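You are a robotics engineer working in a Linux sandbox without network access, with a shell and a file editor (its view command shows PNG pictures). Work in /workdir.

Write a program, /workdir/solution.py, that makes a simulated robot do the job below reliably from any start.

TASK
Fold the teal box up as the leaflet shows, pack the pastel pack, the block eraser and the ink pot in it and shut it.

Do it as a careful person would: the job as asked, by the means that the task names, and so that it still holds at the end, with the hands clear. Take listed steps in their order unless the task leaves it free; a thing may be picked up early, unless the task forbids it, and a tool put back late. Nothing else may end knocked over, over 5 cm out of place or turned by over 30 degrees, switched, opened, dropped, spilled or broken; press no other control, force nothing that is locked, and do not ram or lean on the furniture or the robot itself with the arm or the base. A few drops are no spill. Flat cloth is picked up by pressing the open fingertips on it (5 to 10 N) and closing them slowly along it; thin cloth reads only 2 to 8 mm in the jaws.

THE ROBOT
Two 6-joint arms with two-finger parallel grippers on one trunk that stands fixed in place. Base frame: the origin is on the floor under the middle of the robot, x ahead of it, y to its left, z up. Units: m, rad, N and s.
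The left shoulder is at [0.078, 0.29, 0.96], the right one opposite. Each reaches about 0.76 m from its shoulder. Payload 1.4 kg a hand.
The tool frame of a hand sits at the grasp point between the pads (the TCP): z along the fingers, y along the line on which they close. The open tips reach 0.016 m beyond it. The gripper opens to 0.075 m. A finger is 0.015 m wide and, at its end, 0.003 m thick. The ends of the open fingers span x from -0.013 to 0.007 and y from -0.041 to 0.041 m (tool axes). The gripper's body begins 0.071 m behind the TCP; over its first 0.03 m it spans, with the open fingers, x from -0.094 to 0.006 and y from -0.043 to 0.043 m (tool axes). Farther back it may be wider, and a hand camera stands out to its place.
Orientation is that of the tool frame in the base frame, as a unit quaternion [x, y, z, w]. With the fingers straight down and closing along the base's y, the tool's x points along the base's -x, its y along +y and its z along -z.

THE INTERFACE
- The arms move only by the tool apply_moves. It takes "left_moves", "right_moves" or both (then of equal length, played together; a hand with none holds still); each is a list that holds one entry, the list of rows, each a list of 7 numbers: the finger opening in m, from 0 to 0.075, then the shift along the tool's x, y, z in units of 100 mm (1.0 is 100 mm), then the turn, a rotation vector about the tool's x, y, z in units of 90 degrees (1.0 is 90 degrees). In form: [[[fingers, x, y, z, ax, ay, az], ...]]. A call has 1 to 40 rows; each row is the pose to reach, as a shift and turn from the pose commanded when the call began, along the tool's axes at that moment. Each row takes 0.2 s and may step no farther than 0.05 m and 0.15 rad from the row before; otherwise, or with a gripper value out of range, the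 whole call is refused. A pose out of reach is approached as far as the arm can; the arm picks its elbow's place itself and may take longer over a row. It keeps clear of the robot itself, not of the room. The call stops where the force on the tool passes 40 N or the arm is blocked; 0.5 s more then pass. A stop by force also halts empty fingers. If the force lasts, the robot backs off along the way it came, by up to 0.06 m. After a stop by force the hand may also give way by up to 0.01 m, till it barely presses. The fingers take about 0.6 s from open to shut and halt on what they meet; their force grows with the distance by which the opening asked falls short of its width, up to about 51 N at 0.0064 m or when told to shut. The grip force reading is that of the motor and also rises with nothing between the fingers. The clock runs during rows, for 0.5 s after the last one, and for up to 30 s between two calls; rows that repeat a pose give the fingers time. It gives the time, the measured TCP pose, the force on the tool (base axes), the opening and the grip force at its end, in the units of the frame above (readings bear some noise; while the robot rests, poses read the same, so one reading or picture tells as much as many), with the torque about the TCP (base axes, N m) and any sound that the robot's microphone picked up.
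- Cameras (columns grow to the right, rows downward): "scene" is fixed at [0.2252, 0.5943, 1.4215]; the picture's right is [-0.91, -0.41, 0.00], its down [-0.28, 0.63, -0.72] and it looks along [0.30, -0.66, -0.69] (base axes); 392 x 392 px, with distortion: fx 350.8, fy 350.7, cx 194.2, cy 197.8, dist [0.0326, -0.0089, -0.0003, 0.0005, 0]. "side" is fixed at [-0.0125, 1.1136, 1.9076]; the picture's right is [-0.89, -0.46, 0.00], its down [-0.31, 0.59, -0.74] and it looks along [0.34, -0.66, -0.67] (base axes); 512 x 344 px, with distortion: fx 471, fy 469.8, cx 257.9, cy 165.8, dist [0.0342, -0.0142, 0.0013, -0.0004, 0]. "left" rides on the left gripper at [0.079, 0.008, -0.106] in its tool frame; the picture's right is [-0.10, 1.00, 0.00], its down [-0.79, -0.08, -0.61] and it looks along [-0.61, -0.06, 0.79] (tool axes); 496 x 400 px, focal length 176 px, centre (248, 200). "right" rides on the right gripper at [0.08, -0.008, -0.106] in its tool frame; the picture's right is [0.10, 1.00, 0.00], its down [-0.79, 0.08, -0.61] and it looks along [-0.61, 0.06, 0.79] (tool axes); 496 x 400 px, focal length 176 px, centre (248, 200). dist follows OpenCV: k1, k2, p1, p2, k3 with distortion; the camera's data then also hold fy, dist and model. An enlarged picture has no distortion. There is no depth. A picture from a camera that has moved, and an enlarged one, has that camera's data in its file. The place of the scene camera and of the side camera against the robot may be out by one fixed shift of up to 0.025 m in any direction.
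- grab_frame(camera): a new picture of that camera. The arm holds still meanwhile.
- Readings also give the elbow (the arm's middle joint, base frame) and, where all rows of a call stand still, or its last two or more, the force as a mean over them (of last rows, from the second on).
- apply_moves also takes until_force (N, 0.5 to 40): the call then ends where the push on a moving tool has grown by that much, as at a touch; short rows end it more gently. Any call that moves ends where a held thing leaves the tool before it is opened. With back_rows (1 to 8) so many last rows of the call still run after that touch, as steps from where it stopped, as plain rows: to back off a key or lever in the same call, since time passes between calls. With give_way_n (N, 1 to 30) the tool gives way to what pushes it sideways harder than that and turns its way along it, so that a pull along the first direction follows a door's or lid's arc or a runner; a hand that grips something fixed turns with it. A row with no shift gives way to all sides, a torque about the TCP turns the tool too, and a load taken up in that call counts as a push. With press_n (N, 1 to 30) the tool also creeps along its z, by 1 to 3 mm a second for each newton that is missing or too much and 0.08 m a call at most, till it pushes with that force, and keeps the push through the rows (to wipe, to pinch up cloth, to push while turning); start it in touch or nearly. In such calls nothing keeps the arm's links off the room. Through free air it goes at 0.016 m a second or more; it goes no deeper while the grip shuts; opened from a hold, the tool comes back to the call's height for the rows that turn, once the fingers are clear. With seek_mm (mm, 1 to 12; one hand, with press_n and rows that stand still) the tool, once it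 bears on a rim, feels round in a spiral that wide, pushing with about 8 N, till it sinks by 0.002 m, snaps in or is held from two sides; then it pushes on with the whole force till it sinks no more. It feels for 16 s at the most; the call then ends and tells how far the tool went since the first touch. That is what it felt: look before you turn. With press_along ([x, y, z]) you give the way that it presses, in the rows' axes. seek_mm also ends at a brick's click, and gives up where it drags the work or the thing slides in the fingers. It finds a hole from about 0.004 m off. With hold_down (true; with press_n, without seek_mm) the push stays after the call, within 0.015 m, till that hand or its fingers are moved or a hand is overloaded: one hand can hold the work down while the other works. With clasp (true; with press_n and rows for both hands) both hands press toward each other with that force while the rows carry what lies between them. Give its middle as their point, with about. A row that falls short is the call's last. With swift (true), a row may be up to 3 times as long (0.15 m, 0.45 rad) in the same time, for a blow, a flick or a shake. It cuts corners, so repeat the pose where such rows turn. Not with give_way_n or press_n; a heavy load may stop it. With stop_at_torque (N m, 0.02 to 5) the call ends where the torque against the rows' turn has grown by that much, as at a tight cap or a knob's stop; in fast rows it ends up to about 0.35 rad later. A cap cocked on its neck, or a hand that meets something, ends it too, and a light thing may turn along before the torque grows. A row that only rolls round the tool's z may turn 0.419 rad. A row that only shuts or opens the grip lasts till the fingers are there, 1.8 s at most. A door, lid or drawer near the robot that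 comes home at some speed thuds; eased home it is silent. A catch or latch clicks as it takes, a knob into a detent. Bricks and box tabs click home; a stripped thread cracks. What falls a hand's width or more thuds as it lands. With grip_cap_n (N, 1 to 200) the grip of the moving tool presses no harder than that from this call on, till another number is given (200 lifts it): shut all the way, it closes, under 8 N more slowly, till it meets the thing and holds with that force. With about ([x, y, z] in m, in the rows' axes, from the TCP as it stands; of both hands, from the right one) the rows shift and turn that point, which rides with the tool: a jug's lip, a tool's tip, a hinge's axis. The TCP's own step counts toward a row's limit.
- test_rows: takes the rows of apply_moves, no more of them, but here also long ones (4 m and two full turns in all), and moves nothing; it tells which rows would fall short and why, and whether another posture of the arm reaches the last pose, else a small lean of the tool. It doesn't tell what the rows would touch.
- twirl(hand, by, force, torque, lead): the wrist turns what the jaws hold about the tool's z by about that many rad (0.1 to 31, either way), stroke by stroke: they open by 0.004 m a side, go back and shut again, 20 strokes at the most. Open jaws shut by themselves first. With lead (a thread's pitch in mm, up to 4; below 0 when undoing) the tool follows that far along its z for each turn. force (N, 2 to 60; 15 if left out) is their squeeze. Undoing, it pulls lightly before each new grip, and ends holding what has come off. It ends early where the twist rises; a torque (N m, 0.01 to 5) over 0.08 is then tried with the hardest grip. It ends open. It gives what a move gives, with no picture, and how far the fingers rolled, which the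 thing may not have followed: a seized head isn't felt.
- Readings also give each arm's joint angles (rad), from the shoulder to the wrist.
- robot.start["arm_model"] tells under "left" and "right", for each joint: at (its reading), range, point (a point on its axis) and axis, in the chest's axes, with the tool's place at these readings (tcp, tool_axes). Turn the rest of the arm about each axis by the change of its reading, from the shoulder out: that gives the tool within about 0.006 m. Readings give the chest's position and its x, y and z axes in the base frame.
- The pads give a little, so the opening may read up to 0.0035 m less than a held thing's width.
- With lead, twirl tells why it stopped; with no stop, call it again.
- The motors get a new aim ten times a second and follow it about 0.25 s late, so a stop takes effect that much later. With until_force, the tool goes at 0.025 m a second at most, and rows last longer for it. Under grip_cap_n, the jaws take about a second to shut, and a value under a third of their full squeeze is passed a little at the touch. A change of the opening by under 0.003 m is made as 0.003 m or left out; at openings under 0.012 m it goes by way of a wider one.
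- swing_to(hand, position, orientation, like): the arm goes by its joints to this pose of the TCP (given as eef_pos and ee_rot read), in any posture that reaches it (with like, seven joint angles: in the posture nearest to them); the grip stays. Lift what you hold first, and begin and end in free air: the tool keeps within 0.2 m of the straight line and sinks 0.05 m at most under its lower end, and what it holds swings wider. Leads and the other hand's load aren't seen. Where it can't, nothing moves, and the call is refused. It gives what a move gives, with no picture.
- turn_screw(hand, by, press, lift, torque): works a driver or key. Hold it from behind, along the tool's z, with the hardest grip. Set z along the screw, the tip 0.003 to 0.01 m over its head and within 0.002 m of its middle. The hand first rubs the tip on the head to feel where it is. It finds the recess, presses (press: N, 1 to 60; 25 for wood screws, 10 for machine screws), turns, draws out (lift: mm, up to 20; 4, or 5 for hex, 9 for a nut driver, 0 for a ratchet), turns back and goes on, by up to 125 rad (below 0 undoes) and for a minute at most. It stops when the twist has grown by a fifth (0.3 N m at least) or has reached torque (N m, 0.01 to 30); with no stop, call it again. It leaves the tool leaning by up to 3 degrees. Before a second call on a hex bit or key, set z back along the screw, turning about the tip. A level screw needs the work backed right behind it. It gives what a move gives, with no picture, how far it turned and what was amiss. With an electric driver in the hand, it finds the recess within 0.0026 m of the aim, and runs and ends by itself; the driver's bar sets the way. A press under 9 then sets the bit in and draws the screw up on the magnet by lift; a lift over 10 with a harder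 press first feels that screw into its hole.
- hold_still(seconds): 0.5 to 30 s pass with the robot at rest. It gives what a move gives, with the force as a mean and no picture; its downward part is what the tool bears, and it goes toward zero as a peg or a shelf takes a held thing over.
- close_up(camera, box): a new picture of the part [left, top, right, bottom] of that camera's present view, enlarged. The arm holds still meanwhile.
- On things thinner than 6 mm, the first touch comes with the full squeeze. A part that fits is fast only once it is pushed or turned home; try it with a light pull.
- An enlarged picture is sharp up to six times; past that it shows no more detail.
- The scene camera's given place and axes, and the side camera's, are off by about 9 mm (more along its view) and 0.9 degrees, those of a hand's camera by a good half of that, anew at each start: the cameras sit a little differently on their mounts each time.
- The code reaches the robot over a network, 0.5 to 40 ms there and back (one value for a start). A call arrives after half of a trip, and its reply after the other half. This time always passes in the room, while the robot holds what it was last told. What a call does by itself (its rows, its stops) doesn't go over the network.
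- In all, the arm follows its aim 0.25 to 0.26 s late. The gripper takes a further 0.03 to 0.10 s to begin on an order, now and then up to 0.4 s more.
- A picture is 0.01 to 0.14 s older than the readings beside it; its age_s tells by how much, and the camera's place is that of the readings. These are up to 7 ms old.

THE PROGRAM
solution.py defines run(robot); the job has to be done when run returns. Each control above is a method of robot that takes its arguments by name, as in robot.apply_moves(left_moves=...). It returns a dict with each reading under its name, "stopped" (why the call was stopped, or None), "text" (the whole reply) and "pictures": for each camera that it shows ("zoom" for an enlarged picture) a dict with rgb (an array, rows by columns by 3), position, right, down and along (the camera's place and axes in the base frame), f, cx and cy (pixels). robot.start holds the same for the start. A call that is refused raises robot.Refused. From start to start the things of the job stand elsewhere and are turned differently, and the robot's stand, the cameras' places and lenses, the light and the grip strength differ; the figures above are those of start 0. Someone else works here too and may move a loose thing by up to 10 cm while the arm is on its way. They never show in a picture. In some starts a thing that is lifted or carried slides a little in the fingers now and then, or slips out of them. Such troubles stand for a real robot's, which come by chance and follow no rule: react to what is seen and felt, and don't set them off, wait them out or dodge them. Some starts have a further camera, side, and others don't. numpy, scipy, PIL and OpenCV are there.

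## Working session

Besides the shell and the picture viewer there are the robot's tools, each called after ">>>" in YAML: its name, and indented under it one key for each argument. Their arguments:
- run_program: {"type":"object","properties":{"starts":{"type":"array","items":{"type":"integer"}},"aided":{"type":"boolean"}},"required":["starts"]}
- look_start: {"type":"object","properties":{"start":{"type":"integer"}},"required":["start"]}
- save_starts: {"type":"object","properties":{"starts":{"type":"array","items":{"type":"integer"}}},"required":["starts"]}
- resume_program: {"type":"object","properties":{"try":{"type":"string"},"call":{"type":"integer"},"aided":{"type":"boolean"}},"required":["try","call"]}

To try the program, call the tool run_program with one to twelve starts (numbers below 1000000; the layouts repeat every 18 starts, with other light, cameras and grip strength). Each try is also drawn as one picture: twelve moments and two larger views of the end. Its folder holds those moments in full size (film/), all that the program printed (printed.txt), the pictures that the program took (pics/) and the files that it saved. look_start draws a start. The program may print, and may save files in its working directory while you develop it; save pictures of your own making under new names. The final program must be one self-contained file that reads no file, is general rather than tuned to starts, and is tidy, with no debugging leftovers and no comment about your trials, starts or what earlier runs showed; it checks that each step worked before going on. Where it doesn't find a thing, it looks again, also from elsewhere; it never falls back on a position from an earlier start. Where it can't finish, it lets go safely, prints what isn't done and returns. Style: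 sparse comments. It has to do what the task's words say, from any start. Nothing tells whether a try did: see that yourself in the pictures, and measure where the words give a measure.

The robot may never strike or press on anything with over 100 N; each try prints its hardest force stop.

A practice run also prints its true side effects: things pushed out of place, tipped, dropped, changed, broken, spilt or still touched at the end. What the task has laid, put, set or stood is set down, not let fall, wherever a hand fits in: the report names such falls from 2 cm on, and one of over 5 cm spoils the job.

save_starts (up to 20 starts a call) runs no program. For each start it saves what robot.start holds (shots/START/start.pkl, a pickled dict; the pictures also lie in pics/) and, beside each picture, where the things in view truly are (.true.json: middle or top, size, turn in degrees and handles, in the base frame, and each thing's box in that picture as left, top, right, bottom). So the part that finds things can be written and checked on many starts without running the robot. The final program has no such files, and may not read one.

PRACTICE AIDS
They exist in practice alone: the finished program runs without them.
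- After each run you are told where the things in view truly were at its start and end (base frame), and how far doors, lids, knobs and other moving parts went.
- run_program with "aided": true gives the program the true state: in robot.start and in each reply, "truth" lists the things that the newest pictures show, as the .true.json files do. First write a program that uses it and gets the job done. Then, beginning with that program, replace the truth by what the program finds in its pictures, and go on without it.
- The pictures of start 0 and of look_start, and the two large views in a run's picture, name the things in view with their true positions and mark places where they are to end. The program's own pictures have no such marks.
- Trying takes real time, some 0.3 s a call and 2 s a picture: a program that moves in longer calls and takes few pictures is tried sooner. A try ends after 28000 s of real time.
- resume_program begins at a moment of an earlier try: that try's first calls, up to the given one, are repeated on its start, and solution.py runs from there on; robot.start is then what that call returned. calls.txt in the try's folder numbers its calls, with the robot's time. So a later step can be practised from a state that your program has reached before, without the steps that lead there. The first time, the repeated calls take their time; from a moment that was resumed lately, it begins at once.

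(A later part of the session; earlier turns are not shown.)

>>> run_program:
  starts: [65,66,67,68,69,70,76,81,78,94,77,73]
  aided: true

```text
start 65: the program ran to its end; ended at 1000 s after 468 calls; force stops 0; side effects: none; picture: runs/068_start65/film.png
truly, at the start (base frame, m): teal box middle [0.314, 0.078, 0.741], turned -88.0 degrees; pastel pack middle [0.311, -0.136, 0.748], turned -70.0 degrees; teal box inside top [0.316, 0.078, 0.743], turned -88.0 degrees; block eraser middle [0.223, -0.132, 0.748], turned -16.0 degrees; ink pot middle [0.503, -0.103, 0.755], turned -67.0 degrees; teal box left side middle [0.31, 0.201, 0.741], turned to 0.0 degrees (shut 90.0, open 0.0); teal box front wall middle [0.228, 0.075, 0.741], turned to -0.0 degrees (shut 90.0, open 0.0); teal box left front ear middle [0.222, 0.198, 0.741], turned to -0.0 degrees (shut 90.0, open 0.0); teal box back wall middle [0.4, 0.081, 0.741], turned to -0.0 degrees (shut 90.0, open 0.0); teal box left back ear middle [0.395, 0.204, 0.741], turned to 0.0 degrees (shut 90.0, open 0.0); teal box wall top middle [0.204, 0.075, 0.741], turned to -0.0 degrees (shut 90.0, open 0.0); teal box inner wall middle [0.179, 0.074, 0.741], turned to -0.0 degrees (shut 90.0, open 0.0); teal box right side middle [0.318, -0.045, 0.741], turned to 0.0 degrees (shut 90.0, open 0.0); teal box lid middle [0.48, 0.083, 0.741], turned to -0.0 degrees (shut 90.0, open 0.0); teal box left lid wing middle [0.479, 0.196, 0.741], turned to 0.0 degrees (shut 90.0, open 0.0); teal box right front ear middle [0.23, -0.048, 0.741], turned to -0.0 degrees (shut 90.0, open 0.0)
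truly, at the end (base frame, m): teal box middle [0.373, 0.097, 0.741], turned -89.0 degrees; pastel pack middle [0.368, 0.049, 0.751], turned -89.0 degrees; teal box inside top [0.374, 0.097, 0.743], turned -89.0 degrees; block eraser middle [0.378, 0.106, 0.751], turned -89.0 degrees; ink pot middle [0.372, 0.153, 0.758], turned 1.0 degrees; folded red t-shirt middle [0.395, 0.42, 0.771], turned -89.0 degrees; folded red t-shirt middle [0.405, 0.424, 0.75], turned -91.0 degrees; teal box left lid wing middle [0.375, 0.194, 0.77], turned to 90.5 degrees (shut 90.0, open 0.0); teal box left side middle [0.371, 0.199, 0.763], turned to 89.0 degrees (shut 90.0, open 0.0); teal box left front ear middle [0.31, 0.171, 0.763], turned to 89.5 degrees (shut 90.0, open 0.0); teal box left back ear middle [0.432, 0.176, 0.763], turned to 89.3 degrees (shut 90.0, open 0.0); teal box wall top middle [0.312, 0.096, 0.785], turned to 84.1 degrees (shut 90.0, open 0.0); teal box lid middle [0.38, 0.097, 0.786], turned to 91.7 degrees (shut 90.0, open 0.0); teal box lid flap middle [0.32, 0.096, 0.77], turned to 87.5 degrees (shut 90.0, open 0.0); teal box inner wall middle [0.316, 0.096, 0.764], turned to 94.9 degrees (shut 90.0, open 0.0); teal box front wall middle [0.308, 0.096, 0.763], turned to 89.3 degrees (shut 90.0, open 0.0)
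truly, parts that move: teal box left side turns from 90 (shut) to 0 (open) degrees: 0 at the start, 0 to 134.8 on the way, 89 at the end; teal box front wall turns from 90 (shut) to 0 (open) degrees: -0 at the start, -0 to 91.5 on the way, 89.3 at the end; teal box left front ear turns from 90 (shut) to 0 (open) degrees: -0 at the start, -1.2 to 146.2 on the way, 89.5 at the end; teal box back wall turns from 90 (shut) to 0 (open) degrees: -0 at the start, -0.7 to 90.6 on the way, 87 at the end; teal box left back ear turns from 90 (shut) to 0 (open) degrees: 0 at the start, -1.2 to 146.3 on the way, 89.3 at the end; teal box wall top turns from 90 (shut) to 0 (open) degrees: -0 at the start, -0 to 92 on the way, 84.1 at the end; teal box inner wall turns from 90 (shut) to 0 (open) degrees: -0 at the start, -0 to 111.6 on the way, 94.9 at the end; teal box right side turns from 90 (shut) to 0 (open) degrees: 0 at the start, 0 to 135.4 on the way, 89 at the end
The box is folded, packed and shut.

start 66: the program ran to its end; ended at 1339 s after 621 calls; force stops 0; side effects: none; picture: runs/068_start66/film.png
truly, at the start (base frame, m): teal box middle [0.433, 0.058, 0.742], turned 87.0 degrees; pastel pack middle [0.268, -0.112, 0.748], turned 77.0 degrees; teal box inside top [0.432, 0.058, 0.743], turned 87.0 degrees; block eraser middle [0.353, -0.169, 0.748], turned 7.0 degrees; ink pot middle [0.378, -0.236, 0.755], turned 95.0 degrees; teal box lid middle [0.267, 0.068, 0.742], turned to 0.1 degrees (shut 90.0, open 0.0); teal box back wall middle [0.348, 0.063, 0.742], turned to -0.0 degrees (shut 90.0, open 0.0); teal box left lid wing middle [0.258, -0.045, 0.742], turned to 0.0 degrees (shut 90.0, open 0.0); teal box lid flap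 middle [0.191, 0.073, 0.742], turned to -0.0 degrees (shut 90.0, open 0.0); teal box left back ear middle [0.341, -0.06, 0.742], turned to 0.0 degrees (shut 90.0, open 0.0); teal box right lid wing middle [0.272, 0.181, 0.742], turned to 0.0 degrees (shut 90.0, open 0.0); teal box right back ear middle [0.356, 0.186, 0.742], turned to 0.0 degrees (shut 90.0, open 0.0); teal box left side middle [0.426, -0.065, 0.742], turned to -0.0 degrees (shut 90.0, open 0.0); teal box right side middle [0.441, 0.181, 0.742], turned to -0.0 degrees (shut 90.0, open 0.0); teal box front wall middle [0.519, 0.053, 0.742], turned to -0.1 degrees (shut 90.0, open 0.0); teal box left front ear middle [0.514, -0.07, 0.742], turned to -0.0 degrees (shut 90.0, open 0.0)
truly, at the end (base frame, m): teal box middle [0.367, 0.091, 0.741], turned -89.0 degrees; pastel pack middle [0.366, 0.043, 0.751], turned 90.0 degrees; teal box inside top [0.369, 0.091, 0.743], turned -89.0 degrees; block eraser middle [0.36, 0.103, 0.751], turned -89.0 degrees; ink pot middle [0.355, 0.143, 0.758], turned -178.0 degrees; folded red t-shirt middle [0.337, 0.336, 0.771], turned -87.0 degrees; folded red t-shirt middle [0.345, 0.375, 0.75], turned -83.0 degrees; painting t-shirt middle [0.417, 0.574, 0.766], its own corners (two of the hem, then the upper outer ends) [[0.435, 0.566, 0.741], [0.401, 0.625, 0.741], [0.379, 0.661, 0.745], [0.483, 0.501, 0.741]], the middle of its top edge [0.417, 0.689, 0.741], 24% lying open; teal box left lid wing middle [0.369, 0.188, 0.771], turned to 91.5 degrees (shut 90.0, open 0.0); teal box left side middle [0.365, 0.193, 0.763], turned to 89.5 degrees (shut 90.0, open 0.0); teal box left front ear middle [0.304, 0.165, 0.763], turned to 89.5 degrees (shut 90.0, open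 0.0); teal box left back ear middle [0.426, 0.17, 0.763], turned to 89.3 degrees (shut 90.0, open 0.0); teal box wall top middle [0.306, 0.09, 0.785], turned to 80.6 degrees (shut 90.0, open 0.0); teal box lid flap middle [0.314, 0.09, 0.771], turned to 87.9 degrees (shut 90.0, open 0.0); teal box lid middle [0.374, 0.092, 0.786], turned to 91.2 degrees (shut 90.0, open 0.0); teal box inner wall middle [0.31, 0.09, 0.765], turned to 98.3 degrees (shut 90.0, open 0.0)
truly, parts that move: teal box lid turns from 90 (shut) to 0 (open) degrees: 0.1 at the start, -0.6 to 91.2 on the way, 91.2 at the end; teal box back wall turns from 90 (shut) to 0 (open) degrees: -0 at the start, -0.8 to 90.6 on the way, 86.9 at the end; teal box left lid wing turns from 90 (shut) to 0 (open) degrees: 0 at the start, 0 to 155.4 on the way, 91.5 at the end; teal box lid flap turns from 90 (shut) to 0 (open) degrees: -0 at the start, -0 to 117.1 on the way, 87.9 at the end; teal box left back ear turns from 90 (shut) to 0 (open) degrees: 0 at the start, -1.8 to 146.1 on the way, 89.3 at the end; teal box right lid wing turns from 90 (shut) to 0 (open) degrees: 0 at the start, 0 to 158.6 on the way, 95 at the end; teal box right back ear turns from 90 (shut) to 0 (open) degrees: 0 at the start, -1 to 147.5 on the way, 89.3 at the end; teal box left side turns from 90 (shut) to 0 (open) degrees: -0 at the start, -0 to 135.2 on the way, 89.5 at the end
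Setback while trying to fold in the right front ear: a move was cut short.
Setback while trying to fold in the right front ear: a move was cut short.
Setback while trying to fold in the left front ear: a move was cut short.
Setback while trying to roll in the front wall: a move was cut short.
Setback while trying to roll in the front wall: a move was cut short.
The box is folded, packed and shut.

start 67: the program ran to its end; ended at 1107 s after 543 calls; force stops 0; side effects: none; picture: runs/068_start67/film.png
truly, at the start (base frame, m): teal box middle [0.392, 0.167, 0.742], turned -108.0 degrees; pastel pack middle [0.302, -0.051, 0.748], turned 155.0 degrees; teal box inside top [0.394, 0.166, 0.743], turned -108.0 degrees; block eraser middle [0.578, -0.058, 0.748], turned -28.0 degrees; ink pot middle [0.397, -0.092, 0.755], turned 95.0 degrees; teal box front wall middle [0.311, 0.193, 0.742], turned to -0.1 degrees (shut 90.0, open 0.0); teal box wall top middle [0.287, 0.201, 0.742], turned to 0.0 degrees (shut 90.0, open 0.0); teal box inner wall middle [0.264, 0.209, 0.742], turned to 0.0 degrees (shut 90.0, open 0.0); teal box right side middle [0.354, 0.05, 0.742], turned to -0.0 degrees (shut 90.0, open 0.0); teal box back wall middle [0.474, 0.14, 0.742], turned to -0.0 degrees (shut 90.0, open 0.0); teal box right front ear middle [0.27, 0.077, 0.742], turned to -0.0 degrees (shut 90.0, open 0.0); teal box left side middle [0.431, 0.284, 0.742], turned to -0.0 degrees (shut 90.0, open 0.0); teal box left front ear middle [0.347, 0.311, 0.742], turned to -0.0 degrees (shut 90.0, open 0.0); teal box right back ear middle [0.435, 0.023, 0.742], turned to 0.0 degrees (shut 90.0, open 0.0); teal box left back ear middle [0.511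, 0.257, 0.742], turned to 0.0 degrees (shut 90.0, open 0.0); teal box lid middle [0.55, 0.115, 0.742], turned to 0.1 degrees (shut 90.0, open 0.0)
truly, at the end (base frame, m): teal box middle [0.356, 0.116, 0.741], turned -90.0 degrees; pastel pack middle [0.358, 0.07, 0.751], turned 90.0 degrees; teal box inside top [0.357, 0.116, 0.743], turned -90.0 degrees; folded red t-shirt middle [0.395, 0.42, 0.771], turned -89.0 degrees; folded red t-shirt middle [0.405, 0.424, 0.75], turned -91.0 degrees; teal box left lid wing middle [0.36, 0.213, 0.77], turned to 90.8 degrees (shut 90.0, open 0.0); teal box left side middle [0.356, 0.218, 0.763], turned to 89.4 degrees (shut 90.0, open 0.0); teal box left front ear middle [0.295, 0.191, 0.763], turned to 89.5 degrees (shut 90.0, open 0.0); teal box left back ear middle [0.417, 0.194, 0.763], turned to 89.3 degrees (shut 90.0, open 0.0); teal box wall top middle [0.295, 0.116, 0.785], turned to 88.1 degrees (shut 90.0, open 0.0); teal box lid middle [0.363, 0.116, 0.785], turned to 92.0 degrees (shut 90.0, open 0.0); teal box lid flap middle [0.303, 0.116, 0.769], turned to 87.3 degrees (shut 90.0, open 0.0); teal box front wall middle [0.291, 0.116, 0.763], turned to 89.3 degrees (shut 90.0, open 0.0); teal box inner wall middle [0.299, 0.116, 0.764], turned to 91.0 degrees (shut 90.0, open 0.0); teal box back wall middle [0.421, 0.116, 0.763], turned to 87.0 degrees (shut 90.0, open 0.0); painting t-shirt middle [0.467, 0.674, 0.766], its own corners (two of the hem, then the upper outer ends) [[0.485, 0.666, 0.741], [0.451, 0.725, 0.741], [0.429, 0.761, 0.745], [0.533, 0.601, 0.741]], the middle of its top edge [0.467, 0.789, 0.741], 24% lying open
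truly, parts that move: teal box front wall turns from 90 (shut) to 0 (open) degrees: -0.1 at the start, -0.1 to 91.5 on the way, 89.3 at the end; teal box wall top turns from 90 (shut) to 0 (open) degrees: 0 at the start, 0 to 95.6 on the way, 88.1 at the end; teal box inner wall turns from 90 (shut) to 0 (open) degrees: 0 at the start, 0 to 110 on the way, 91 at the end; teal box right side turns from 90 (shut) to 0 (open) degrees: -0 at the start, -0 to 130.2 on the way, 89.2 at the end; teal box back wall turns from 90 (shut) to 0 (open) degrees: -0 at the start, -0.7 to 90.6 on the way, 87 at the end; teal box right front ear turns from 90 (shut) to 0 (open) degrees: -0 at the start, -0 to 145.5 on the way, 89.5 at the end; teal box left side turns from 90 (shut) to 0 (open) degrees: -0 at the start, -0 to 136 on the way, 89.4 at the end; teal box left front ear turns from 90 (shut) to 0 (open) degrees: -0 at the start, -3.4 to 144.4 on the way, 89.5 at the end
Setback while trying to fold up the right side: a move was cut short.
Setback while trying to fold up the right side: a move was cut short.
The box is folded, packed and shut.

start 68: the program ran to its end; ended at 1076 s after 516 calls; force stops 0; side effects: none; picture: runs/068_start68/film.png
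truly, at the start (base frame, m): teal box middle [0.446, 0.194, 0.741], turned -60.0 degrees; pastel pack middle [0.291, 0.002, 0.748], turned 13.0 degrees; teal box inside top [0.447, 0.195, 0.743], turned -60.0 degrees; block eraser middle [0.358, -0.025, 0.748], turned 165.0 degrees; ink pot middle [0.472, -0.02, 0.755], turned 28.0 degrees; teal box left front ear middle [0.309, 0.258, 0.741], turned to -0.0 degrees (shut 90.0, open 0.0); teal box left side middle [0.385, 0.301, 0.741], turned to 0.0 degrees (shut 90.0, open 0.0); teal box front wall middle [0.372, 0.152, 0.741], turned to -0.0 degrees (shut 90.0, open 0.0); teal box wall top middle [0.35, 0.139, 0.741], turned to -0.0 degrees (shut 90.0, open 0.0); teal box inner wall middle [0.329, 0.127, 0.741], turned to 0.0 degrees (shut 90.0, open 0.0); teal box right front ear middle [0.431, 0.044, 0.741], turned to -0.0 degrees (shut 90.0, open 0.0); teal box left back ear middle [0.459, 0.343, 0.741], turned to 0.0 degrees (shut 90.0, open 0.0); teal box back wall middle [0.52, 0.237, 0.741], turned to -0.0 degrees (shut 90.0, open 0.0); teal box right side middle [0.507, 0.087, 0.741], turned to 0.0 degrees (shut 90.0, open 0.0); teal box left lid wing middle [0.537, 0.376, 0.741], turned to 0.0 degrees (shut 90.0, open 0.0); folded red t-shirt middle [0.445, 0.52, 0.771], turned -89.0 degrees
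truly, at the end (base frame, m): teal box middle [0.367, 0.183, 0.741], turned -91.0 degrees; pastel pack middle [0.371, 0.133, 0.751], turned -75.0 degrees; teal box inside top [0.368, 0.183, 0.743], turned -91.0 degrees; block eraser middle [0.354, 0.191, 0.751], turned 118.0 degrees; ink pot middle [0.356, 0.243, 0.758], turned 89.0 degrees; teal box left lid wing middle [0.374, 0.28, 0.768], turned to 90.9 degrees (shut 90.0, open 0.0); teal box left side middle [0.369, 0.285, 0.763], turned to 89.5 degrees (shut 90.0, open 0.0); teal box left front ear middle [0.308, 0.259, 0.763], turned to 89.5 degrees (shut 90.0, open 0.0); folded red t-shirt middle [0.445, 0.52, 0.771], turned -89.0 degrees; teal box wall top middle [0.306, 0.184, 0.785], turned to 87.6 degrees (shut 90.0, open 0.0); teal box left back ear middle [0.43, 0.259, 0.763], turned to 89.3 degrees (shut 90.0, open 0.0); teal box lid middle [0.374, 0.183, 0.784], turned to 93.7 degrees (shut 90.0, open 0.0); teal box lid flap middle [0.314, 0.184, 0.766], turned to 85.8 degrees (shut 90.0, open 0.0); teal box front wall middle [0.302, 0.185, 0.763], turned to 89.3 degrees (shut 90.0, open 0.0); teal box inner wall middle [0.31, 0.184, 0.764], turned to 91.5 degrees (shut 90.0, open 0.0); folded red t-shirt middle [0.455, 0.525, 0.75], turned -91.0 degrees
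truly, parts that move: teal box left front ear turns from 90 (shut) to 0 (open) degrees: -0 at the start, -0.3 to 145.7 on the way, 89.5 at the end; teal box left side turns from 90 (shut) to 0 (open) degrees: 0 at the start, 0 to 134.2 on the way, 89.5 at the end; teal box front wall turns from 90 (shut) to 0 (open) degrees: -0 at the start, -0 to 91.6 on the way, 89.3 at the end; teal box wall top turns from 90 (shut) to 0 (open) degrees: -0 at the start, -0 to 97 on the way, 87.6 at the end; teal box inner wall turns from 90 (shut) to 0 (open) degrees: 0 at the start, 0 to 111 on the way, 91.5 at the end; teal box right front ear turns from 90 (shut) to 0 (open) degrees: -0 at the start, -2.8 to 145.3 on the way, 89.5 at the end; teal box left back ear turns from 90 (shut) to 0 (open) degrees: 0 at the start, -0.2 to 147.2 on the way, 89.3 at the end; teal box back wall turns from 90 (shut) to 0 (open) degrees: -0 at the start, -0.7 to 90.6 on the way, 87.1 at the end
Setback while trying to fold up the right side: a move was cut short.
The box is folded, packed and shut.

start 69: the program ran to its end; ended at 950 s after 474 calls; force stops 0; side effects: none; picture: runs/068_start69/film.png
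truly, at the start (base frame, m): teal box middle [0.399, 0.13, 0.741], turned -80.0 degrees; pastel pack middle [0.305, -0.082, 0.748], turned -77.0 degrees; teal box inside top [0.401, 0.13, 0.743], turned -80.0 degrees; block eraser middle [0.453, -0.114, 0.748], turned 121.0 degrees; ink pot middle [0.527, -0.081, 0.755], turned 158.0 degrees; teal box front wall middle [0.315, 0.114, 0.741], turned to -0.0 degrees (shut 90.0, open 0.0); teal box wall top middle [0.29, 0.11, 0.741], turned to -0.0 degrees (shut 90.0, open 0.0); teal box inner wall middle [0.266, 0.106, 0.741], turned to 0.0 degrees (shut 90.0, open 0.0); teal box left front ear middle [0.29, 0.235, 0.741], turned to -0.0 degrees (shut 90.0, open 0.0); teal box left side middle [0.377, 0.251, 0.741], turned to 0.0 degrees (shut 90.0, open 0.0); teal box right front ear middle [0.335, -0.007, 0.741], turned to -0.0 degrees (shut 90.0, open 0.0); teal box right side middle [0.421, 0.009, 0.741], turned to 0.0 degrees (shut 90.0, open 0.0); teal box back wall middle [0.483, 0.145, 0.741], turned to -0.0 degrees (shut 90.0, open 0.0); teal box left back ear middle [0.46, 0.266, 0.741], turned to 0.0 degrees (shut 90.0, open 0.0); teal box right back ear middle [0.505, 0.024, 0.741], turned to 0.0 degrees (shut 90.0, open 0.0); teal box lid middle [0.562, 0.16, 0.741], turned to -0.0 degrees (shut 90.0, open 0.0)
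truly, at the end (base frame, m): teal box middle [0.363, 0.09, 0.741], turned -91.0 degrees; pastel pack middle [0.359, 0.042, 0.751], turned -91.0 degrees; teal box inside top [0.365, 0.09, 0.743], turned -91.0 degrees; block eraser middle [0.368, 0.097, 0.751], turned 89.0 degrees; ink pot middle [0.361, 0.147, 0.758], turned 163.0 degrees; folded red t-shirt middle [0.395, 0.42, 0.771], turned -89.0 degrees; folded red t-shirt middle [0.405, 0.425, 0.75], turned -91.0 degrees; teal box left lid wing middle [0.369, 0.187, 0.769], turned to 90.9 degrees (shut 90.0, open 0.0); teal box left side middle [0.364, 0.192, 0.763], turned to 89.5 degrees (shut 90.0, open 0.0); teal box left front ear middle [0.303, 0.166, 0.763], turned to 89.5 degrees (shut 90.0, open 0.0); teal box left back ear middle [0.425, 0.167, 0.763], turned to 89.3 degrees (shut 90.0, open 0.0); teal box wall top middle [0.302, 0.091, 0.785], turned to 87.9 degrees (shut 90.0, open 0.0); teal box lid flap middle [0.31, 0.091, 0.768], turned to 86.9 degrees (shut 90.0, open 0.0); teal box lid middle [0.37, 0.09, 0.785], turned to 92.4 degrees (shut 90.0, open 0.0); teal box front wall middle [0.299, 0.091, 0.763], turned to 89.3 degrees (shut 90.0, open 0.0); teal box inner wall middle [0.306, 0.091, 0.764], turned to 91.1 degrees (shut 90.0, open 0.0)
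truly, parts that move: teal box front wall turns from 90 (shut) to 0 (open) degrees: -0 at the start, -0 to 91.5 on the way, 89.3 at the end; teal box wall top turns from 90 (shut) to 0 (open) degrees: -0 at the start, -0 to 95.7 on the way, 87.9 at the end; teal box inner wall turns from 90 (shut) to 0 (open) degrees: 0 at the start, 0 to 110.7 on the way, 91.1 at the end; teal box left front ear turns from 90 (shut) to 0 (open) degrees: -0 at the start, -1.3 to 144.8 on the way, 89.5 at the end; teal box left side turns from 90 (shut) to 0 (open) degrees: 0 at the start, 0 to 134.9 on the way, 89.5 at the end; teal box right front ear turns from 90 (shut) to 0 (open) degrees: -0 at the start, -2.9 to 144.3 on the way, 89.5 at the end; teal box right side turns from 90 (shut) to 0 (open) degrees: 0 at the start, 0 to 135.8 on the way, 89.2 at the end; teal box back wall turns from 90 (shut) to 0 (open) degrees: -0 at the start, -0.7 to 90.6 on the way, 87 at the end
The box is folded, packed and shut.

start 70: the program ran to its end; ended at 1258 s after 558 calls; force stops 0; side effects: none; picture: runs/068_start70/film.png
truly, at the start (base frame, m): teal box middle [0.284, 0.128, 0.741], turned -83.0 degrees; pastel pack middle [0.255, -0.095, 0.748], turned -92.0 degrees; teal box inside top [0.285, 0.128, 0.743], turned -83.0 degrees; block eraser middle [0.361, -0.113, 0.748], turned 58.0 degrees; ink pot middle [0.473, -0.073, 0.755], turned -172.0 degrees; teal box left back ear middle [0.354, 0.26, 0.741], turned to 0.0 degrees (shut 90.0, open 0.0); teal box back wall middle [0.369, 0.138, 0.741], turned to -0.0 degrees (shut 90.0, open 0.0); teal box left lid wing middle [0.439, 0.259, 0.741], turned to 0.0 degrees (shut 90.0, open 0.0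); teal box lid middle [0.449, 0.147, 0.741], turned to -0.0 degrees (shut 90.0, open 0.0); teal box left side middle [0.27, 0.25, 0.741], turned to 0.0 degrees (shut 90.0, open 0.0); teal box lid flap middle [0.524, 0.155, 0.741], turned to 0.0 degrees (shut 90.0, open 0.0); teal box right side middle [0.298, 0.005, 0.741], turned to 0.0 degrees (shut 90.0, open 0.0); teal box right back ear middle [0.382, 0.015, 0.741], turned to 0.0 degrees (shut 90.0, open 0.0); folded red t-shirt middle [0.395, 0.42, 0.771], turned -89.0 degrees; teal box right lid wing middle [0.464, 0.035, 0.741], turned to 0.0 degrees (shut 90.0, open 0.0); teal box left front ear middle [0.182, 0.24, 0.741], turned to -0.0 degrees (shut 90.0, open 0.0)
truly, at the end (base frame, m): teal box middle [0.383, 0.146, 0.741], turned -90.0 degrees; pastel pack middle [0.382, 0.095, 0.751], turned -90.0 degrees; teal box inside top [0.385, 0.146, 0.743], turned -90.0 degrees; block eraser middle [0.386, 0.154, 0.751], turned 60.0 degrees; ink pot middle [0.37, -0.03, 0.755], turned -90.0 degrees; folded red t-shirt middle [0.395, 0.42, 0.771], turned -89.0 degrees; folded red t-shirt middle [0.405, 0.424, 0.75], turned -91.0 degrees; teal box left side middle [0.383, 0.247, 0.763], turned to 89.8 degrees (shut 90.0, open 0.0); teal box left front ear middle [0.322, 0.22, 0.763], turned to 89.5 degrees (shut 90.0, open 0.0); teal box wall top middle [0.322, 0.145, 0.785], turned to 87.8 degrees (shut 90.0, open 0.0); teal box left back ear middle [0.445, 0.223, 0.763], turned to 86.2 degrees (shut 90.0, open 0.0); teal box left lid wing middle [0.524, 0.243, 0.814], turned to 90.8 degrees (shut 90.0, open 0.0); teal box front wall middle [0.319, 0.145, 0.763], turned to 89.3 degrees (shut 90.0, open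 0.0); teal box inner wall middle [0.326, 0.145, 0.764], turned to 91.2 degrees (shut 90.0, open 0.0); teal box back wall middle [0.465, 0.146, 0.754], turned to 35.1 degrees (shut 90.0, open 0.0); teal box lid middle [0.531, 0.146, 0.8], turned to -0.7 degrees (shut 90.0, open 0.0)
truly, parts that move: teal box left back ear turns from 90 (shut) to 0 (open) degrees: 0 at the start, -1.9 to 146.6 on the way, 86.2 at the end; teal box back wall turns from 90 (shut) to 0 (open) degrees: -0 at the start, -0.8 to 81.6 on the way, 35.1 at the end; teal box left lid wing turns from 90 (shut) to 0 (open) degrees: 0 at the start, 0 to 155.2 on the way, 90.8 at the end; teal box lid turns from 90 (shut) to 0 (open) degrees: -0 at the start, -1.8 to 9.2 on the way, -0.7 at the end; teal box left side turns from 90 (shut) to 0 (open) degrees: 0 at the start, 0 to 135.3 on the way, 89.8 at the end; teal box lid flap turns from 90 (shut) to 0 (open) degrees: 0 at the start, 0 to 117.9 on the way, 66.3 at the end; teal box right side turns from 90 (shut) to 0 (open) degrees: 0 at the start, 0 to 136 on the way, 89 at the end; teal box right back ear turns from 90 (shut) to 0 (open) degrees: 0 at the start, -3.4 to 145.8 on the way, 85.8 at the end
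Setback while trying to pack the things: the right hand does not reach.
Stopped: could not pack the things. Not done: pack the things, shut the lid.

start 76: the program ran to its end; ended at 1573 s after 630 calls; force stops 0; side effects: kit box on the floor; gum on the floor; picture: runs/068_start76/film.png
truly, at the start (base frame, m): teal box middle [0.5, 0.12, 0.741], turned -74.0 degrees; pastel pack middle [0.429, -0.11, 0.748], turned -114.0 degrees; teal box inside top [0.501, 0.12, 0.743], turned -74.0 degrees; block eraser middle [0.705, -0.044, 0.748], turned -92.0 degrees; ink pot middle [0.622, -0.057, 0.755], turned -64.0 degrees; teal box right front ear middle [0.448, -0.023, 0.741], turned to -0.0 degrees (shut 90.0, open 0.0); teal box left front ear middle [0.382, 0.214, 0.741], turned to -0.0 degrees (shut 90.0, open 0.0); teal box inner wall middle [0.37, 0.083, 0.741], turned to 0.0 degrees (shut 90.0, open 0.0); teal box wall top middle [0.393, 0.09, 0.741], turned to -0.0 degrees (shut 90.0, open 0.0); teal box front wall middle [0.417, 0.096, 0.741], turned to -0.0 degrees (shut 90.0, open 0.0); teal box left side middle [0.466, 0.238, 0.741], turned to 0.0 degrees (shut 90.0, open 0.0); teal box right side middle [0.533, 0.001, 0.741], turned to 0.0 degrees (shut 90.0, open 0.0); teal box left back ear middle [0.548, 0.261, 0.741], turned to 0.0 degrees (shut 90.0, open 0.0); teal box right back ear middle [0.615, 0.024, 0.741], turned to 0.0 degrees (shut 90.0, open 0.0); teal box back wall middle [0.582, 0.143, 0.741], turned to -0.0 degrees (shut 90.0, open 0.0); folded red t-shirt middle [0.545, 0.42, 0.771], turned -89.0 degrees
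truly, at the end (base frame, m): teal box middle [0.436, 0.099, 0.094], turned 4.0 degrees; pastel pack middle [0.39, 0.222, 0.011], turned -87.0 degrees; teal box inside top [0.436, 0.101, 0.092], turned 4.0 degrees; block eraser middle [0.234, 0.141, 0.014], turned 56.0 degrees; ink pot middle [0.38, 0.177, 0.02], turned -105.0 degrees; folded red t-shirt middle [0.545, 0.42, 0.771], turned -89.0 degrees; folded red t-shirt middle [0.555, 0.424, 0.75], turned -91.0 degrees
truly, parts that move: teal box right front ear turns from 90 (shut) to 0 (open) degrees: -0 at the start, -3.6 to 146.9 on the way, 89.5 at the end; teal box left front ear turns from 90 (shut) to 0 (open) degrees: -0 at the start, -1.1 to 143.3 on the way, 89.5 at the end; teal box inner wall turns from 90 (shut) to 0 (open) degrees: 0 at the start, 0 to 110.2 on the way, 92.2 at the end; teal box wall top turns from 90 (shut) to 0 (open) degrees: -0 at the start, -0 to 97.1 on the way, 86.8 at the end; teal box front wall turns from 90 (shut) to 0 (open) degrees: -0 at the start, -0 to 91.5 on the way, 89.3 at the end; teal box left side turns from 90 (shut) to 0 (open) degrees: 0 at the start, 0 to 134.8 on the way, 89.6 at the end; teal box right side turns from 90 (shut) to 0 (open) degrees: 0 at the start, 0 to 136.1 on the way, 88.9 at the end; teal box left back ear turns from 90 (shut) to 0 (open) degrees: 0 at the start, -1.1 to 146.4 on the way, 87.2 at the end
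Setback while trying to pack the things: the right hand does not reach.
Setback while trying to shut the lid: the box is not seen where it should be.
Setback while trying to shut the lid: the box was not found.
Setback while trying to shut the lid: the box was not found.
Setback while trying to shut the lid: the box was not found.
Setback while trying to shut the lid: the box was not found.
Setback while trying to shut the lid: the box was not found.
Setback while trying to shut the lid: the box was not found.
Setback while trying to shut the lid: the box was not found.
Setback while trying to shut the lid: the box was not found.
Setback while trying to shut the lid: the box was not found.
Setback while trying to shut the lid: the box was not found.
Stopped: could not shut the lid. Not done: shut the lid.

start 81: the program ran to its end; ended at 1080 s after 476 calls; force stops 0; side effects: none; picture: runs/068_start81/film.png
truly, at the start (base frame, m): teal box middle [0.346, -0.006, 0.741], turned -104.0 degrees; pastel pack middle [0.305, -0.228, 0.748], turned -155.0 degrees; teal box inside top [0.348, -0.007, 0.743], turned -104.0 degrees; block eraser middle [0.383, -0.197, 0.748], turned -40.0 degrees; ink pot middle [0.463, -0.232, 0.755], turned -175.0 degrees; teal box front wall middle [0.263, 0.014, 0.741], turned to -0.0 degrees (shut 90.0, open 0.0); teal box wall top middle [0.239, 0.02, 0.741], turned to -0.0 degrees (shut 90.0, open 0.0); teal box inner wall middle [0.215, 0.026, 0.741], turned to -0.0 degrees (shut 90.0, open 0.0); teal box left front ear middle [0.29, 0.134, 0.741], turned to -0.0 degrees (shut 90.0, open 0.0); teal box left side middle [0.376, 0.113, 0.741], turned to 0.0 degrees (shut 90.0, open 0.0); teal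 box right front ear middle [0.231, -0.105, 0.741], turned to -0.0 degrees (shut 90.0, open 0.0); teal box right side middle [0.317, -0.126, 0.741], turned to 0.0 degrees (shut 90.0, open 0.0); teal box back wall middle [0.429, -0.027, 0.741], turned to -0.0 degrees (shut 90.0, open 0.0); teal box right back ear middle [0.399, -0.146, 0.741], turned to 0.0 degrees (shut 90.0, open 0.0); teal box left back ear middle [0.458, 0.093, 0.741], turned to 0.0 degrees (shut 90.0, open 0.0); teal box right lid wing middle [0.483, -0.156, 0.741], turned to 0.0 degrees (shut 90.0, open 0.0)
truly, at the end (base frame, m): teal box middle [0.375, 0.105, 0.741], turned -89.0 degrees; pastel pack middle [0.374, 0.057, 0.751], turned 91.0 degrees; teal box inside top [0.377, 0.105, 0.743], turned -89.0 degrees; block eraser middle [0.371, 0.123, 0.751], turned -119.0 degrees; ink pot middle [0.386, 0.17, 0.758], turned -90.0 degrees; folded red t-shirt middle [0.445, 0.32, 0.771], turned -89.0 degrees; folded red t-shirt middle [0.455, 0.324, 0.75], turned -91.0 degrees; teal box left lid wing middle [0.378, 0.202, 0.771], turned to 90.4 degrees (shut 90.0, open 0.0); teal box left side middle [0.374, 0.206, 0.763], turned to 90.0 degrees (shut 90.0, open 0.0); teal box left front ear middle [0.313, 0.178, 0.763], turned to 89.5 degrees (shut 90.0, open 0.0); teal box left back ear middle [0.435, 0.182, 0.763], turned to 89.3 degrees (shut 90.0, open 0.0); painting t-shirt middle [0.517, 0.574, 0.766], its own corners (two of the hem, then the upper outer ends) [[0.535, 0.566, 0.741], [0.501, 0.625, 0.741], [0.479, 0.661, 0.745], [0.583, 0.501, 0.741]], the middle of its top edge [0.517, 0.689, 0.741], 24% lying open; teal box wall top middle [0.314, 0.104, 0.785], turned to 87.0 degrees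 (shut 90.0, open 0.0); teal box lid flap middle [0.322, 0.104, 0.772], turned to 88.2 degrees (shut 90.0, open 0.0); teal box lid middle [0.382, 0.105, 0.787], turned to 90.7 degrees (shut 90.0, open 0.0); teal box inner wall middle [0.318, 0.104, 0.764], turned to 92.0 degrees (shut 90.0, open 0.0)
truly, parts that move: teal box front wall turns from 90 (shut) to 0 (open) degrees: -0 at the start, -0 to 91.5 on the way, 89.3 at the end; teal box wall top turns from 90 (shut) to 0 (open) degrees: -0 at the start, -0 to 98 on the way, 87 at the end; teal box inner wall turns from 90 (shut) to 0 (open) degrees: -0 at the start, -0 to 110.9 on the way, 92 at the end; teal box left front ear turns from 90 (shut) to 0 (open) degrees: -0 at the start, -2 to 146.8 on the way, 89.5 at the end; teal box left side turns from 90 (shut) to 0 (open) degrees: 0 at the start, 0 to 135.3 on the way, 90 at the end; teal box right front ear turns from 90 (shut) to 0 (open) degrees: -0 at the start, -2.8 to 144.8 on the way, 89.5 at the end; teal box right side turns from 90 (shut) to 0 (open) degrees: 0 at the start, 0 to 135.7 on the way, 89 at the end; teal box back wall turns from 90 (shut) to 0 (open) degrees: -0 at the start, -0.7 to 90.6 on the way, 86.8 at the end
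The box is folded, packed and shut.

start 78: the program ran to its end; ended at 1001 s after 484 calls; force stops 0; side effects: none; picture: runs/068_start78/film.png
truly, at the start (base frame, m): teal box middle [0.417, 0.035, 0.741], turned -59.0 degrees; pastel pack middle [0.273, -0.193, 0.748], turned 177.0 degrees; teal box inside top [0.419, 0.035, 0.743], turned -59.0 degrees; block eraser middle [0.384, -0.196, 0.748], turned 89.0 degrees; ink pot middle [0.57, -0.221, 0.755], turned 40.0 degrees; teal box left front ear middle [0.279, 0.095, 0.741], turned to -0.0 degrees (shut 90.0, open 0.0); teal box inner wall middle [0.301, -0.035, 0.741], turned to 0.0 degrees (shut 90.0, open 0.0); teal box wall top middle [0.322, -0.022, 0.741], turned to -0.0 degrees (shut 90.0, open 0.0); teal box front wall middle [0.343, -0.009, 0.741], turned to -0.0 degrees (shut 90.0, open 0.0); teal box left side middle [0.354, 0.14, 0.741], turned to 0.0 degrees (shut 90.0, open 0.0); teal box right front ear middle [0.405, -0.116, 0.741], turned to -0.0 degrees (shut 90.0, open 0.0); teal box left back ear middle [0.427, 0.184, 0.741], turned to 0.0 degrees (shut 90.0, open 0.0); teal box back wall middle [0.491, 0.079, 0.741], turned to -0.0 degrees (shut 90.0, open 0.0); teal box right side middle [0.48, -0.071, 0.741], turned to 0.0 degrees (shut 90.0, open 0.0); teal box right back ear middle [0.553, -0.027, 0.741], turned to 0.0 degrees (shut 90.0, open 0.0); folded red t-shirt middle [0.395, 0.32, 0.771], turned -89.0 degrees
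truly, at the end (base frame, m): teal box middle [0.367, 0.095, 0.741], turned -90.0 degrees; pastel pack middle [0.367, 0.047, 0.751], turned 90.0 degrees; teal box inside top [0.369, 0.095, 0.743], turned -90.0 degrees; block eraser middle [0.363, 0.102, 0.751], turned 75.0 degrees; ink pot middle [0.362, 0.151, 0.758], turned 90.0 degrees; folded red t-shirt middle [0.395, 0.32, 0.771], turned -89.0 degrees; folded red t-shirt middle [0.405, 0.324, 0.75], turned -91.0 degrees; teal box left side middle [0.367, 0.197, 0.763], turned to 89.4 degrees (shut 90.0, open 0.0); teal box left lid wing middle [0.371, 0.192, 0.769], turned to 90.9 degrees (shut 90.0, open 0.0); teal box left front ear middle [0.306, 0.17, 0.763], turned to 89.5 degrees (shut 90.0, open 0.0); painting t-shirt middle [0.467, 0.574, 0.766], its own corners (two of the hem, then the upper outer ends) [[0.485, 0.566, 0.741], [0.451, 0.625, 0.741], [0.429, 0.661, 0.745], [0.533, 0.501, 0.741]], the middle of its top edge [0.467, 0.689, 0.741], 24% lying open; teal box left back ear middle [0.428, 0.172, 0.763], turned to 89.3 degrees (shut 90.0, open 0.0); teal box wall top middle [0.306, 0.095, 0.785], turned to 87.4 degrees (shut 90.0, open 0.0); teal box lid flap middle [0.314, 0.095, 0.768], turned to 86.7 degrees (shut 90.0, open 0.0); teal box lid middle [0.374, 0.095, 0.785], turned to 92.7 degrees (shut 90.0, open 0.0); teal box front wall middle [0.303, 0.095, 0.763], turned to 89.3 degrees (shut 90.0, open 0.0)
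truly, parts that move: teal box left front ear turns from 90 (shut) to 0 (open) degrees: -0 at the start, -1.9 to 145.4 on the way, 89.5 at the end; teal box inner wall turns from 90 (shut) to 0 (open) degrees: 0 at the start, 0 to 110.8 on the way, 91.7 at the end; teal box wall top turns from 90 (shut) to 0 (open) degrees: -0 at the start, -0 to 96.9 on the way, 87.4 at the end; teal box front wall turns from 90 (shut) to 0 (open) degrees: -0 at the start, -0 to 91.3 on the way, 89.3 at the end; teal box left side turns from 90 (shut) to 0 (open) degrees: 0 at the start, 0 to 135.3 on the way, 89.4 at the end; teal box right front ear turns from 90 (shut) to 0 (open) degrees: -0 at the start, -2.7 to 144.2 on the way, 89.5 at the end; teal box left back ear turns from 90 (shut) to 0 (open) degrees: 0 at the start, -1.9 to 148 on the way, 89.3 at the end; teal box back wall turns from 90 (shut) to 0 (open) degrees: -0 at the start, -0.7 to 90.6 on the way, 87 at the end
Setback while trying to pack the things: the right hand does not reach.
The box is folded, packed and shut.

start 94: the program ran to its end; ended at 1077 s after 502 calls; force stops 0; side effects: none; picture: runs/068_start94/film.png
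truly, at the start (base frame, m): teal box middle [0.5, 0.12, 0.741], turned -74.0 degrees; pastel pack middle [0.429, -0.11, 0.748], turned -114.0 degrees; teal box inside top [0.501, 0.12, 0.743], turned -74.0 degrees; block eraser middle [0.705, -0.044, 0.748], turned -92.0 degrees; ink pot middle [0.622, -0.057, 0.755], turned -64.0 degrees; teal box right front ear middle [0.448, -0.023, 0.741], turned to -0.0 degrees (shut 90.0, open 0.0); teal box inner wall middle [0.37, 0.083, 0.741], turned to 0.0 degrees (shut 90.0, open 0.0); teal box left front ear middle [0.382, 0.214, 0.741], turned to -0.0 degrees (shut 90.0, open 0.0); teal box wall top middle [0.393, 0.09, 0.741], turned to -0.0 degrees (shut 90.0, open 0.0); teal box front wall middle [0.417, 0.096, 0.741], turned to -0.0 degrees (shut 90.0, open 0.0); teal box left side middle [0.466, 0.238, 0.741], turned to 0.0 degrees (shut 90.0, open 0.0); teal box right side middle [0.533, 0.001, 0.741], turned to 0.0 degrees (shut 90.0, open 0.0); teal box left back ear middle [0.548, 0.261, 0.741], turned to 0.0 degrees (shut 90.0, open 0.0); teal box back wall middle [0.582, 0.143, 0.741], turned to -0.0 degrees (shut 90.0, open 0.0); teal box right back ear middle [0.615, 0.024, 0.741], turned to 0.0 degrees (shut 90.0, open 0.0); folded red t-shirt middle [0.545, 0.42, 0.771], turned -89.0 degrees
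truly, at the end (base frame, m): teal box middle [0.374, 0.109, 0.741], turned -90.0 degrees; teal box inside top [0.375, 0.109, 0.743], turned -90.0 degrees; block eraser middle [0.371, 0.115, 0.751], turned -75.0 degrees; ink pot middle [0.372, 0.17, 0.758], turned -1.0 degrees; teal box left lid wing middle [0.377, 0.206, 0.77], turned to 90.9 degrees (shut 90.0, open 0.0); teal box left side middle [0.373, 0.211, 0.763], turned to 89.0 degrees (shut 90.0, open 0.0); teal box left front ear middle [0.312, 0.183, 0.763], turned to 89.5 degrees (shut 90.0, open 0.0); folded red t-shirt middle [0.545, 0.42, 0.771], turned -89.0 degrees; teal box left back ear middle [0.434, 0.187, 0.763], turned to 89.3 degrees (shut 90.0, open 0.0); teal box wall top middle [0.313, 0.109, 0.785], turned to 88.3 degrees (shut 90.0, open 0.0); folded red t-shirt middle [0.555, 0.424, 0.75], turned -91.0 degrees; teal box lid flap middle [0.321, 0.109, 0.769], turned to 87.2 degrees (shut 90.0, open 0.0); teal box lid middle [0.381, 0.109, 0.785], turned to 92.1 degrees (shut 90.0, open 0.0); teal box front wall middle [0.309, 0.109, 0.763], turned to 89.3 degrees (shut 90.0, open 0.0); teal box inner wall middle [0.317, 0.109, 0.764], turned to 90.7 degrees (shut 90.0, open 0.0); teal box back wall middle [0.439, 0.109, 0.763], turned to 87.0 degrees (shut 90.0, open 0.0)
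truly, parts that move: teal box right front ear turns from 90 (shut) to 0 (open) degrees: -0 at the start, -3.8 to 145.4 on the way, 89.5 at the end; teal box inner wall turns from 90 (shut) to 0 (open) degrees: 0 at the start, 0 to 107.7 on the way, 90.7 at the end; teal box left front ear turns from 90 (shut) to 0 (open) degrees: -0 at the start, -0 to 145.6 on the way, 89.5 at the end; teal box wall top turns from 90 (shut) to 0 (open) degrees: -0 at the start, -0 to 96.9 on the way, 88.3 at the end; teal box front wall turns from 90 (shut) to 0 (open) degrees: -0 at the start, -0.1 to 91.5 on the way, 89.3 at the end; teal box left side turns from 90 (shut) to 0 (open) degrees: 0 at the start, 0 to 132.7 on the way, 89 at the end; teal box right side turns from 90 (shut) to 0 (open) degrees: 0 at the start, 0 to 136.2 on the way, 89.2 at the end; teal box left back ear turns from 90 (shut) to 0 (open) degrees: 0 at the start, 0 to 147.5 on the way, 89.3 at the end
The box is folded, packed and shut.

start 77: the program ran to its end; ended at 1161 s after 522 calls; force stops 0; side effects: none; picture: runs/068_start77/film.png
truly, at the start (base frame, m): teal box middle [0.379, 0.107, 0.741], turned -84.0 degrees; pastel pack middle [0.395, -0.077, 0.748], turned 130.0 degrees; teal box inside top [0.381, 0.108, 0.743], turned -84.0 degrees; block eraser middle [0.549, -0.085, 0.748], turned 147.0 degrees; ink pot middle [0.652, -0.001, 0.755], turned 108.0 degrees; teal box left side middle [0.365, 0.23, 0.741], turned to 0.0 degrees (shut 90.0, open 0.0); teal box left front ear middle [0.278, 0.22, 0.741], turned to -0.0 degrees (shut 90.0, open 0.0); teal box front wall middle [0.294, 0.098, 0.741], turned to -0.0 degrees (shut 90.0, open 0.0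); teal box left back ear middle [0.45, 0.239, 0.741], turned to 0.0 degrees (shut 90.0, open 0.0); teal box wall top middle [0.269, 0.095, 0.741], turned to -0.0 degrees (shut 90.0, open 0.0); teal box inner wall middle [0.245, 0.093, 0.741], turned to -0.0 degrees (shut 90.0, open 0.0); teal box back wall middle [0.464, 0.117, 0.741], turned to -0.0 degrees (shut 90.0, open 0.0); teal box right front ear middle [0.305, -0.024, 0.741], turned to -0.0 degrees (shut 90.0, open 0.0); teal box left lid wing middle [0.535, 0.238, 0.741], turned to 0.0 degrees (shut 90.0, open 0.0); teal box lid middle [0.544, 0.125, 0.741], turned to -0.0 degrees (shut 90.0, open 0.0); teal box right side middle [0.392, -0.015, 0.741], turned to 0.0 degrees (shut 90.0, open 0.0)
truly, at the end (base frame, m): teal box middle [0.351, 0.108, 0.741], turned -87.0 degrees; pastel pack middle [0.359, 0.058, 0.751], turned 93.0 degrees; teal box inside top [0.353, 0.108, 0.743], turned -87.0 degrees; block eraser middle [0.342, 0.11, 0.751], turned 123.0 degrees; ink pot middle [0.32, 0.161, 0.758], turned 93.0 degrees; teal box left lid wing middle [0.351, 0.205, 0.769], turned to 89.8 degrees (shut 90.0, open 0.0); teal box left side middle [0.346, 0.209, 0.763], turned to 89.2 degrees (shut 90.0, open 0.0); teal box left front ear middle [0.287, 0.179, 0.763], turned to 89.5 degrees (shut 90.0, open 0.0); folded red t-shirt middle [0.495, 0.47, 0.771], turned -89.0 degrees; teal box left back ear middle [0.408, 0.188, 0.763], turned to 89.3 degrees (shut 90.0, open 0.0); folded red t-shirt middle [0.505, 0.474, 0.75], turned -91.0 degrees; teal box wall top middle [0.29, 0.105, 0.785], turned to 88.0 degrees (shut 90.0, open 0.0); teal box lid middle [0.359, 0.108, 0.785], turned to 92.4 degrees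 (shut 90.0, open 0.0); teal box lid flap middle [0.299, 0.105, 0.768], turned to 86.9 degrees (shut 90.0, open 0.0); teal box inner wall middle [0.294, 0.105, 0.764], turned to 91.1 degrees (shut 90.0, open 0.0); teal box front wall middle [0.287, 0.104, 0.763], turned to 89.3 degrees (shut 90.0, open 0.0)
truly, parts that move: teal box left side turns from 90 (shut) to 0 (open) degrees: 0 at the start, 0 to 135.2 on the way, 89.2 at the end; teal box left front ear turns from 90 (shut) to 0 (open) degrees: -0 at the start, -1.9 to 145.4 on the way, 89.5 at the end; teal box front wall turns from 90 (shut) to 0 (open) degrees: -0 at the start, -0 to 91.5 on the way, 89.3 at the end; teal box left back ear turns from 90 (shut) to 0 (open) degrees: 0 at the start, -1.8 to 145.9 on the way, 89.3 at the end; teal box wall top turns from 90 (shut) to 0 (open) degrees: -0 at the start, -0 to 97.8 on the way, 88 at the end; teal box inner wall turns from 90 (shut) to 0 (open) degrees: -0 at the start, -0 to 110.7 on the way, 91.1 at the end; teal box back wall turns from 90 (shut) to 0 (open) degrees: -0 at the start, -0.7 to 90.6 on the way, 87 at the end; teal box right front ear turns from 90 (shut) to 0 (open) degrees: -0 at the start, -2 to 147.2 on the way, 89.5 at the end
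The box is folded, packed and shut.

start 73: the program ran to its end; ended at 1007 s after 501 calls; force stops 0; side effects: none; picture: runs/068_start73/film.png
truly, at the start (base frame, m): teal box middle [0.458, 0.07, 0.741], turned -98.0 degrees; pastel pack middle [0.592, -0.158, 0.748], turned 8.0 degrees; teal box inside top [0.459, 0.07, 0.743], turned -98.0 degrees; block eraser middle [0.444, -0.137, 0.748], turned -69.0 degrees; ink pot middle [0.689, -0.136, 0.755], turned -34.0 degrees; teal box inner wall middle [0.324, 0.088, 0.741], turned to 0.0 degrees (shut 90.0, open 0.0); teal box wall top middle [0.348, 0.085, 0.741], turned to -0.0 degrees (shut 90.0, open 0.0); teal box front wall middle [0.373, 0.081, 0.741], turned to -0.0 degrees (shut 90.0, open 0.0); teal box left front ear middle [0.387, 0.204, 0.741], turned to -0.0 degrees (shut 90.0, open 0.0); teal box right front ear middle [0.354, -0.04, 0.741], turned to -0.0 degrees (shut 90.0, open 0.0); teal box left side middle [0.474, 0.192, 0.741], turned to 0.0 degrees (shut 90.0, open 0.0); teal box right side middle [0.441, -0.052, 0.741], turned to 0.0 degrees (shut 90.0, open 0.0); teal box back wall middle [0.543, 0.059, 0.741], turned to -0.0 degrees (shut 90.0, open 0.0); teal box right back ear middle [0.526, -0.063, 0.741], turned to 0.0 degrees (shut 90.0, open 0.0); teal box left back ear middle [0.558, 0.181, 0.741], turned to 0.0 degrees (shut 90.0, open 0.0); folded red t-shirt middle [0.495, 0.37, 0.771], turned -89.0 degrees
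truly, at the end (base frame, m): teal box middle [0.362, 0.102, 0.741], turned -87.0 degrees; pastel pack middle [0.357, 0.055, 0.751], turned -86.0 degrees; teal box inside top [0.364, 0.102, 0.743], turned -87.0 degrees; block eraser middle [0.35, 0.115, 0.751], turned -102.0 degrees; ink pot middle [0.395, 0.119, 0.758], turned -87.0 degrees; teal box left lid wing middle [0.36, 0.199, 0.771], turned to 89.7 degrees (shut 90.0, open 0.0); teal box left side middle [0.356, 0.204, 0.763], turned to 89.0 degrees (shut 90.0, open 0.0); folded red t-shirt middle [0.495, 0.37, 0.771], turned -89.0 degrees; teal box left front ear middle [0.297, 0.173, 0.763], turned to 89.5 degrees (shut 90.0, open 0.0); folded red t-shirt middle [0.505, 0.374, 0.75], turned -91.0 degrees; teal box left back ear middle [0.418, 0.183, 0.763], turned to 89.3 degrees (shut 90.0, open 0.0); teal box wall top middle [0.301, 0.099, 0.785], turned to 86.2 degrees (shut 90.0, open 0.0); teal box lid middle [0.37, 0.103, 0.787], turned to 90.7 degrees (shut 90.0, open 0.0); teal box lid flap middle [0.31, 0.099, 0.772], turned to 88.2 degrees (shut 90.0, open 0.0); teal box inner wall middle [0.305, 0.099, 0.764], turned to 92.9 degrees (shut 90.0, open 0.0); teal box front wall middle [0.298, 0.098, 0.763], turned to 89.3 degrees (shut 90.0, open 0.0)
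truly, parts that move: teal box inner wall turns from 90 (shut) to 0 (open) degrees: 0 at the start, 0 to 110.2 on the way, 92.9 at the end; teal box wall top turns from 90 (shut) to 0 (open) degrees: -0 at the start, -0 to 96.5 on the way, 86.2 at the end; teal box front wall turns from 90 (shut) to 0 (open) degrees: -0 at the start, -0 to 91.5 on the way, 89.3 at the end; teal box left front ear turns from 90 (shut) to 0 (open) degrees: -0 at the start, -0.2 to 143.2 on the way, 89.5 at the end; teal box right front ear turns from 90 (shut) to 0 (open) degrees: -0 at the start, -2.5 to 146.7 on the way, 89.5 at the end; teal box left side turns from 90 (shut) to 0 (open) degrees: 0 at the start, 0 to 134.2 on the way, 89 at the end; teal box right side turns from 90 (shut) to 0 (open) degrees: 0 at the start, 0 to 135.6 on the way, 89 at the end; teal box back wall turns from 90 (shut) to 0 (open) degrees: -0 at the start, -0.8 to 90.6 on the way, 86.8 at the end
The box is folded, packed and shut.
```

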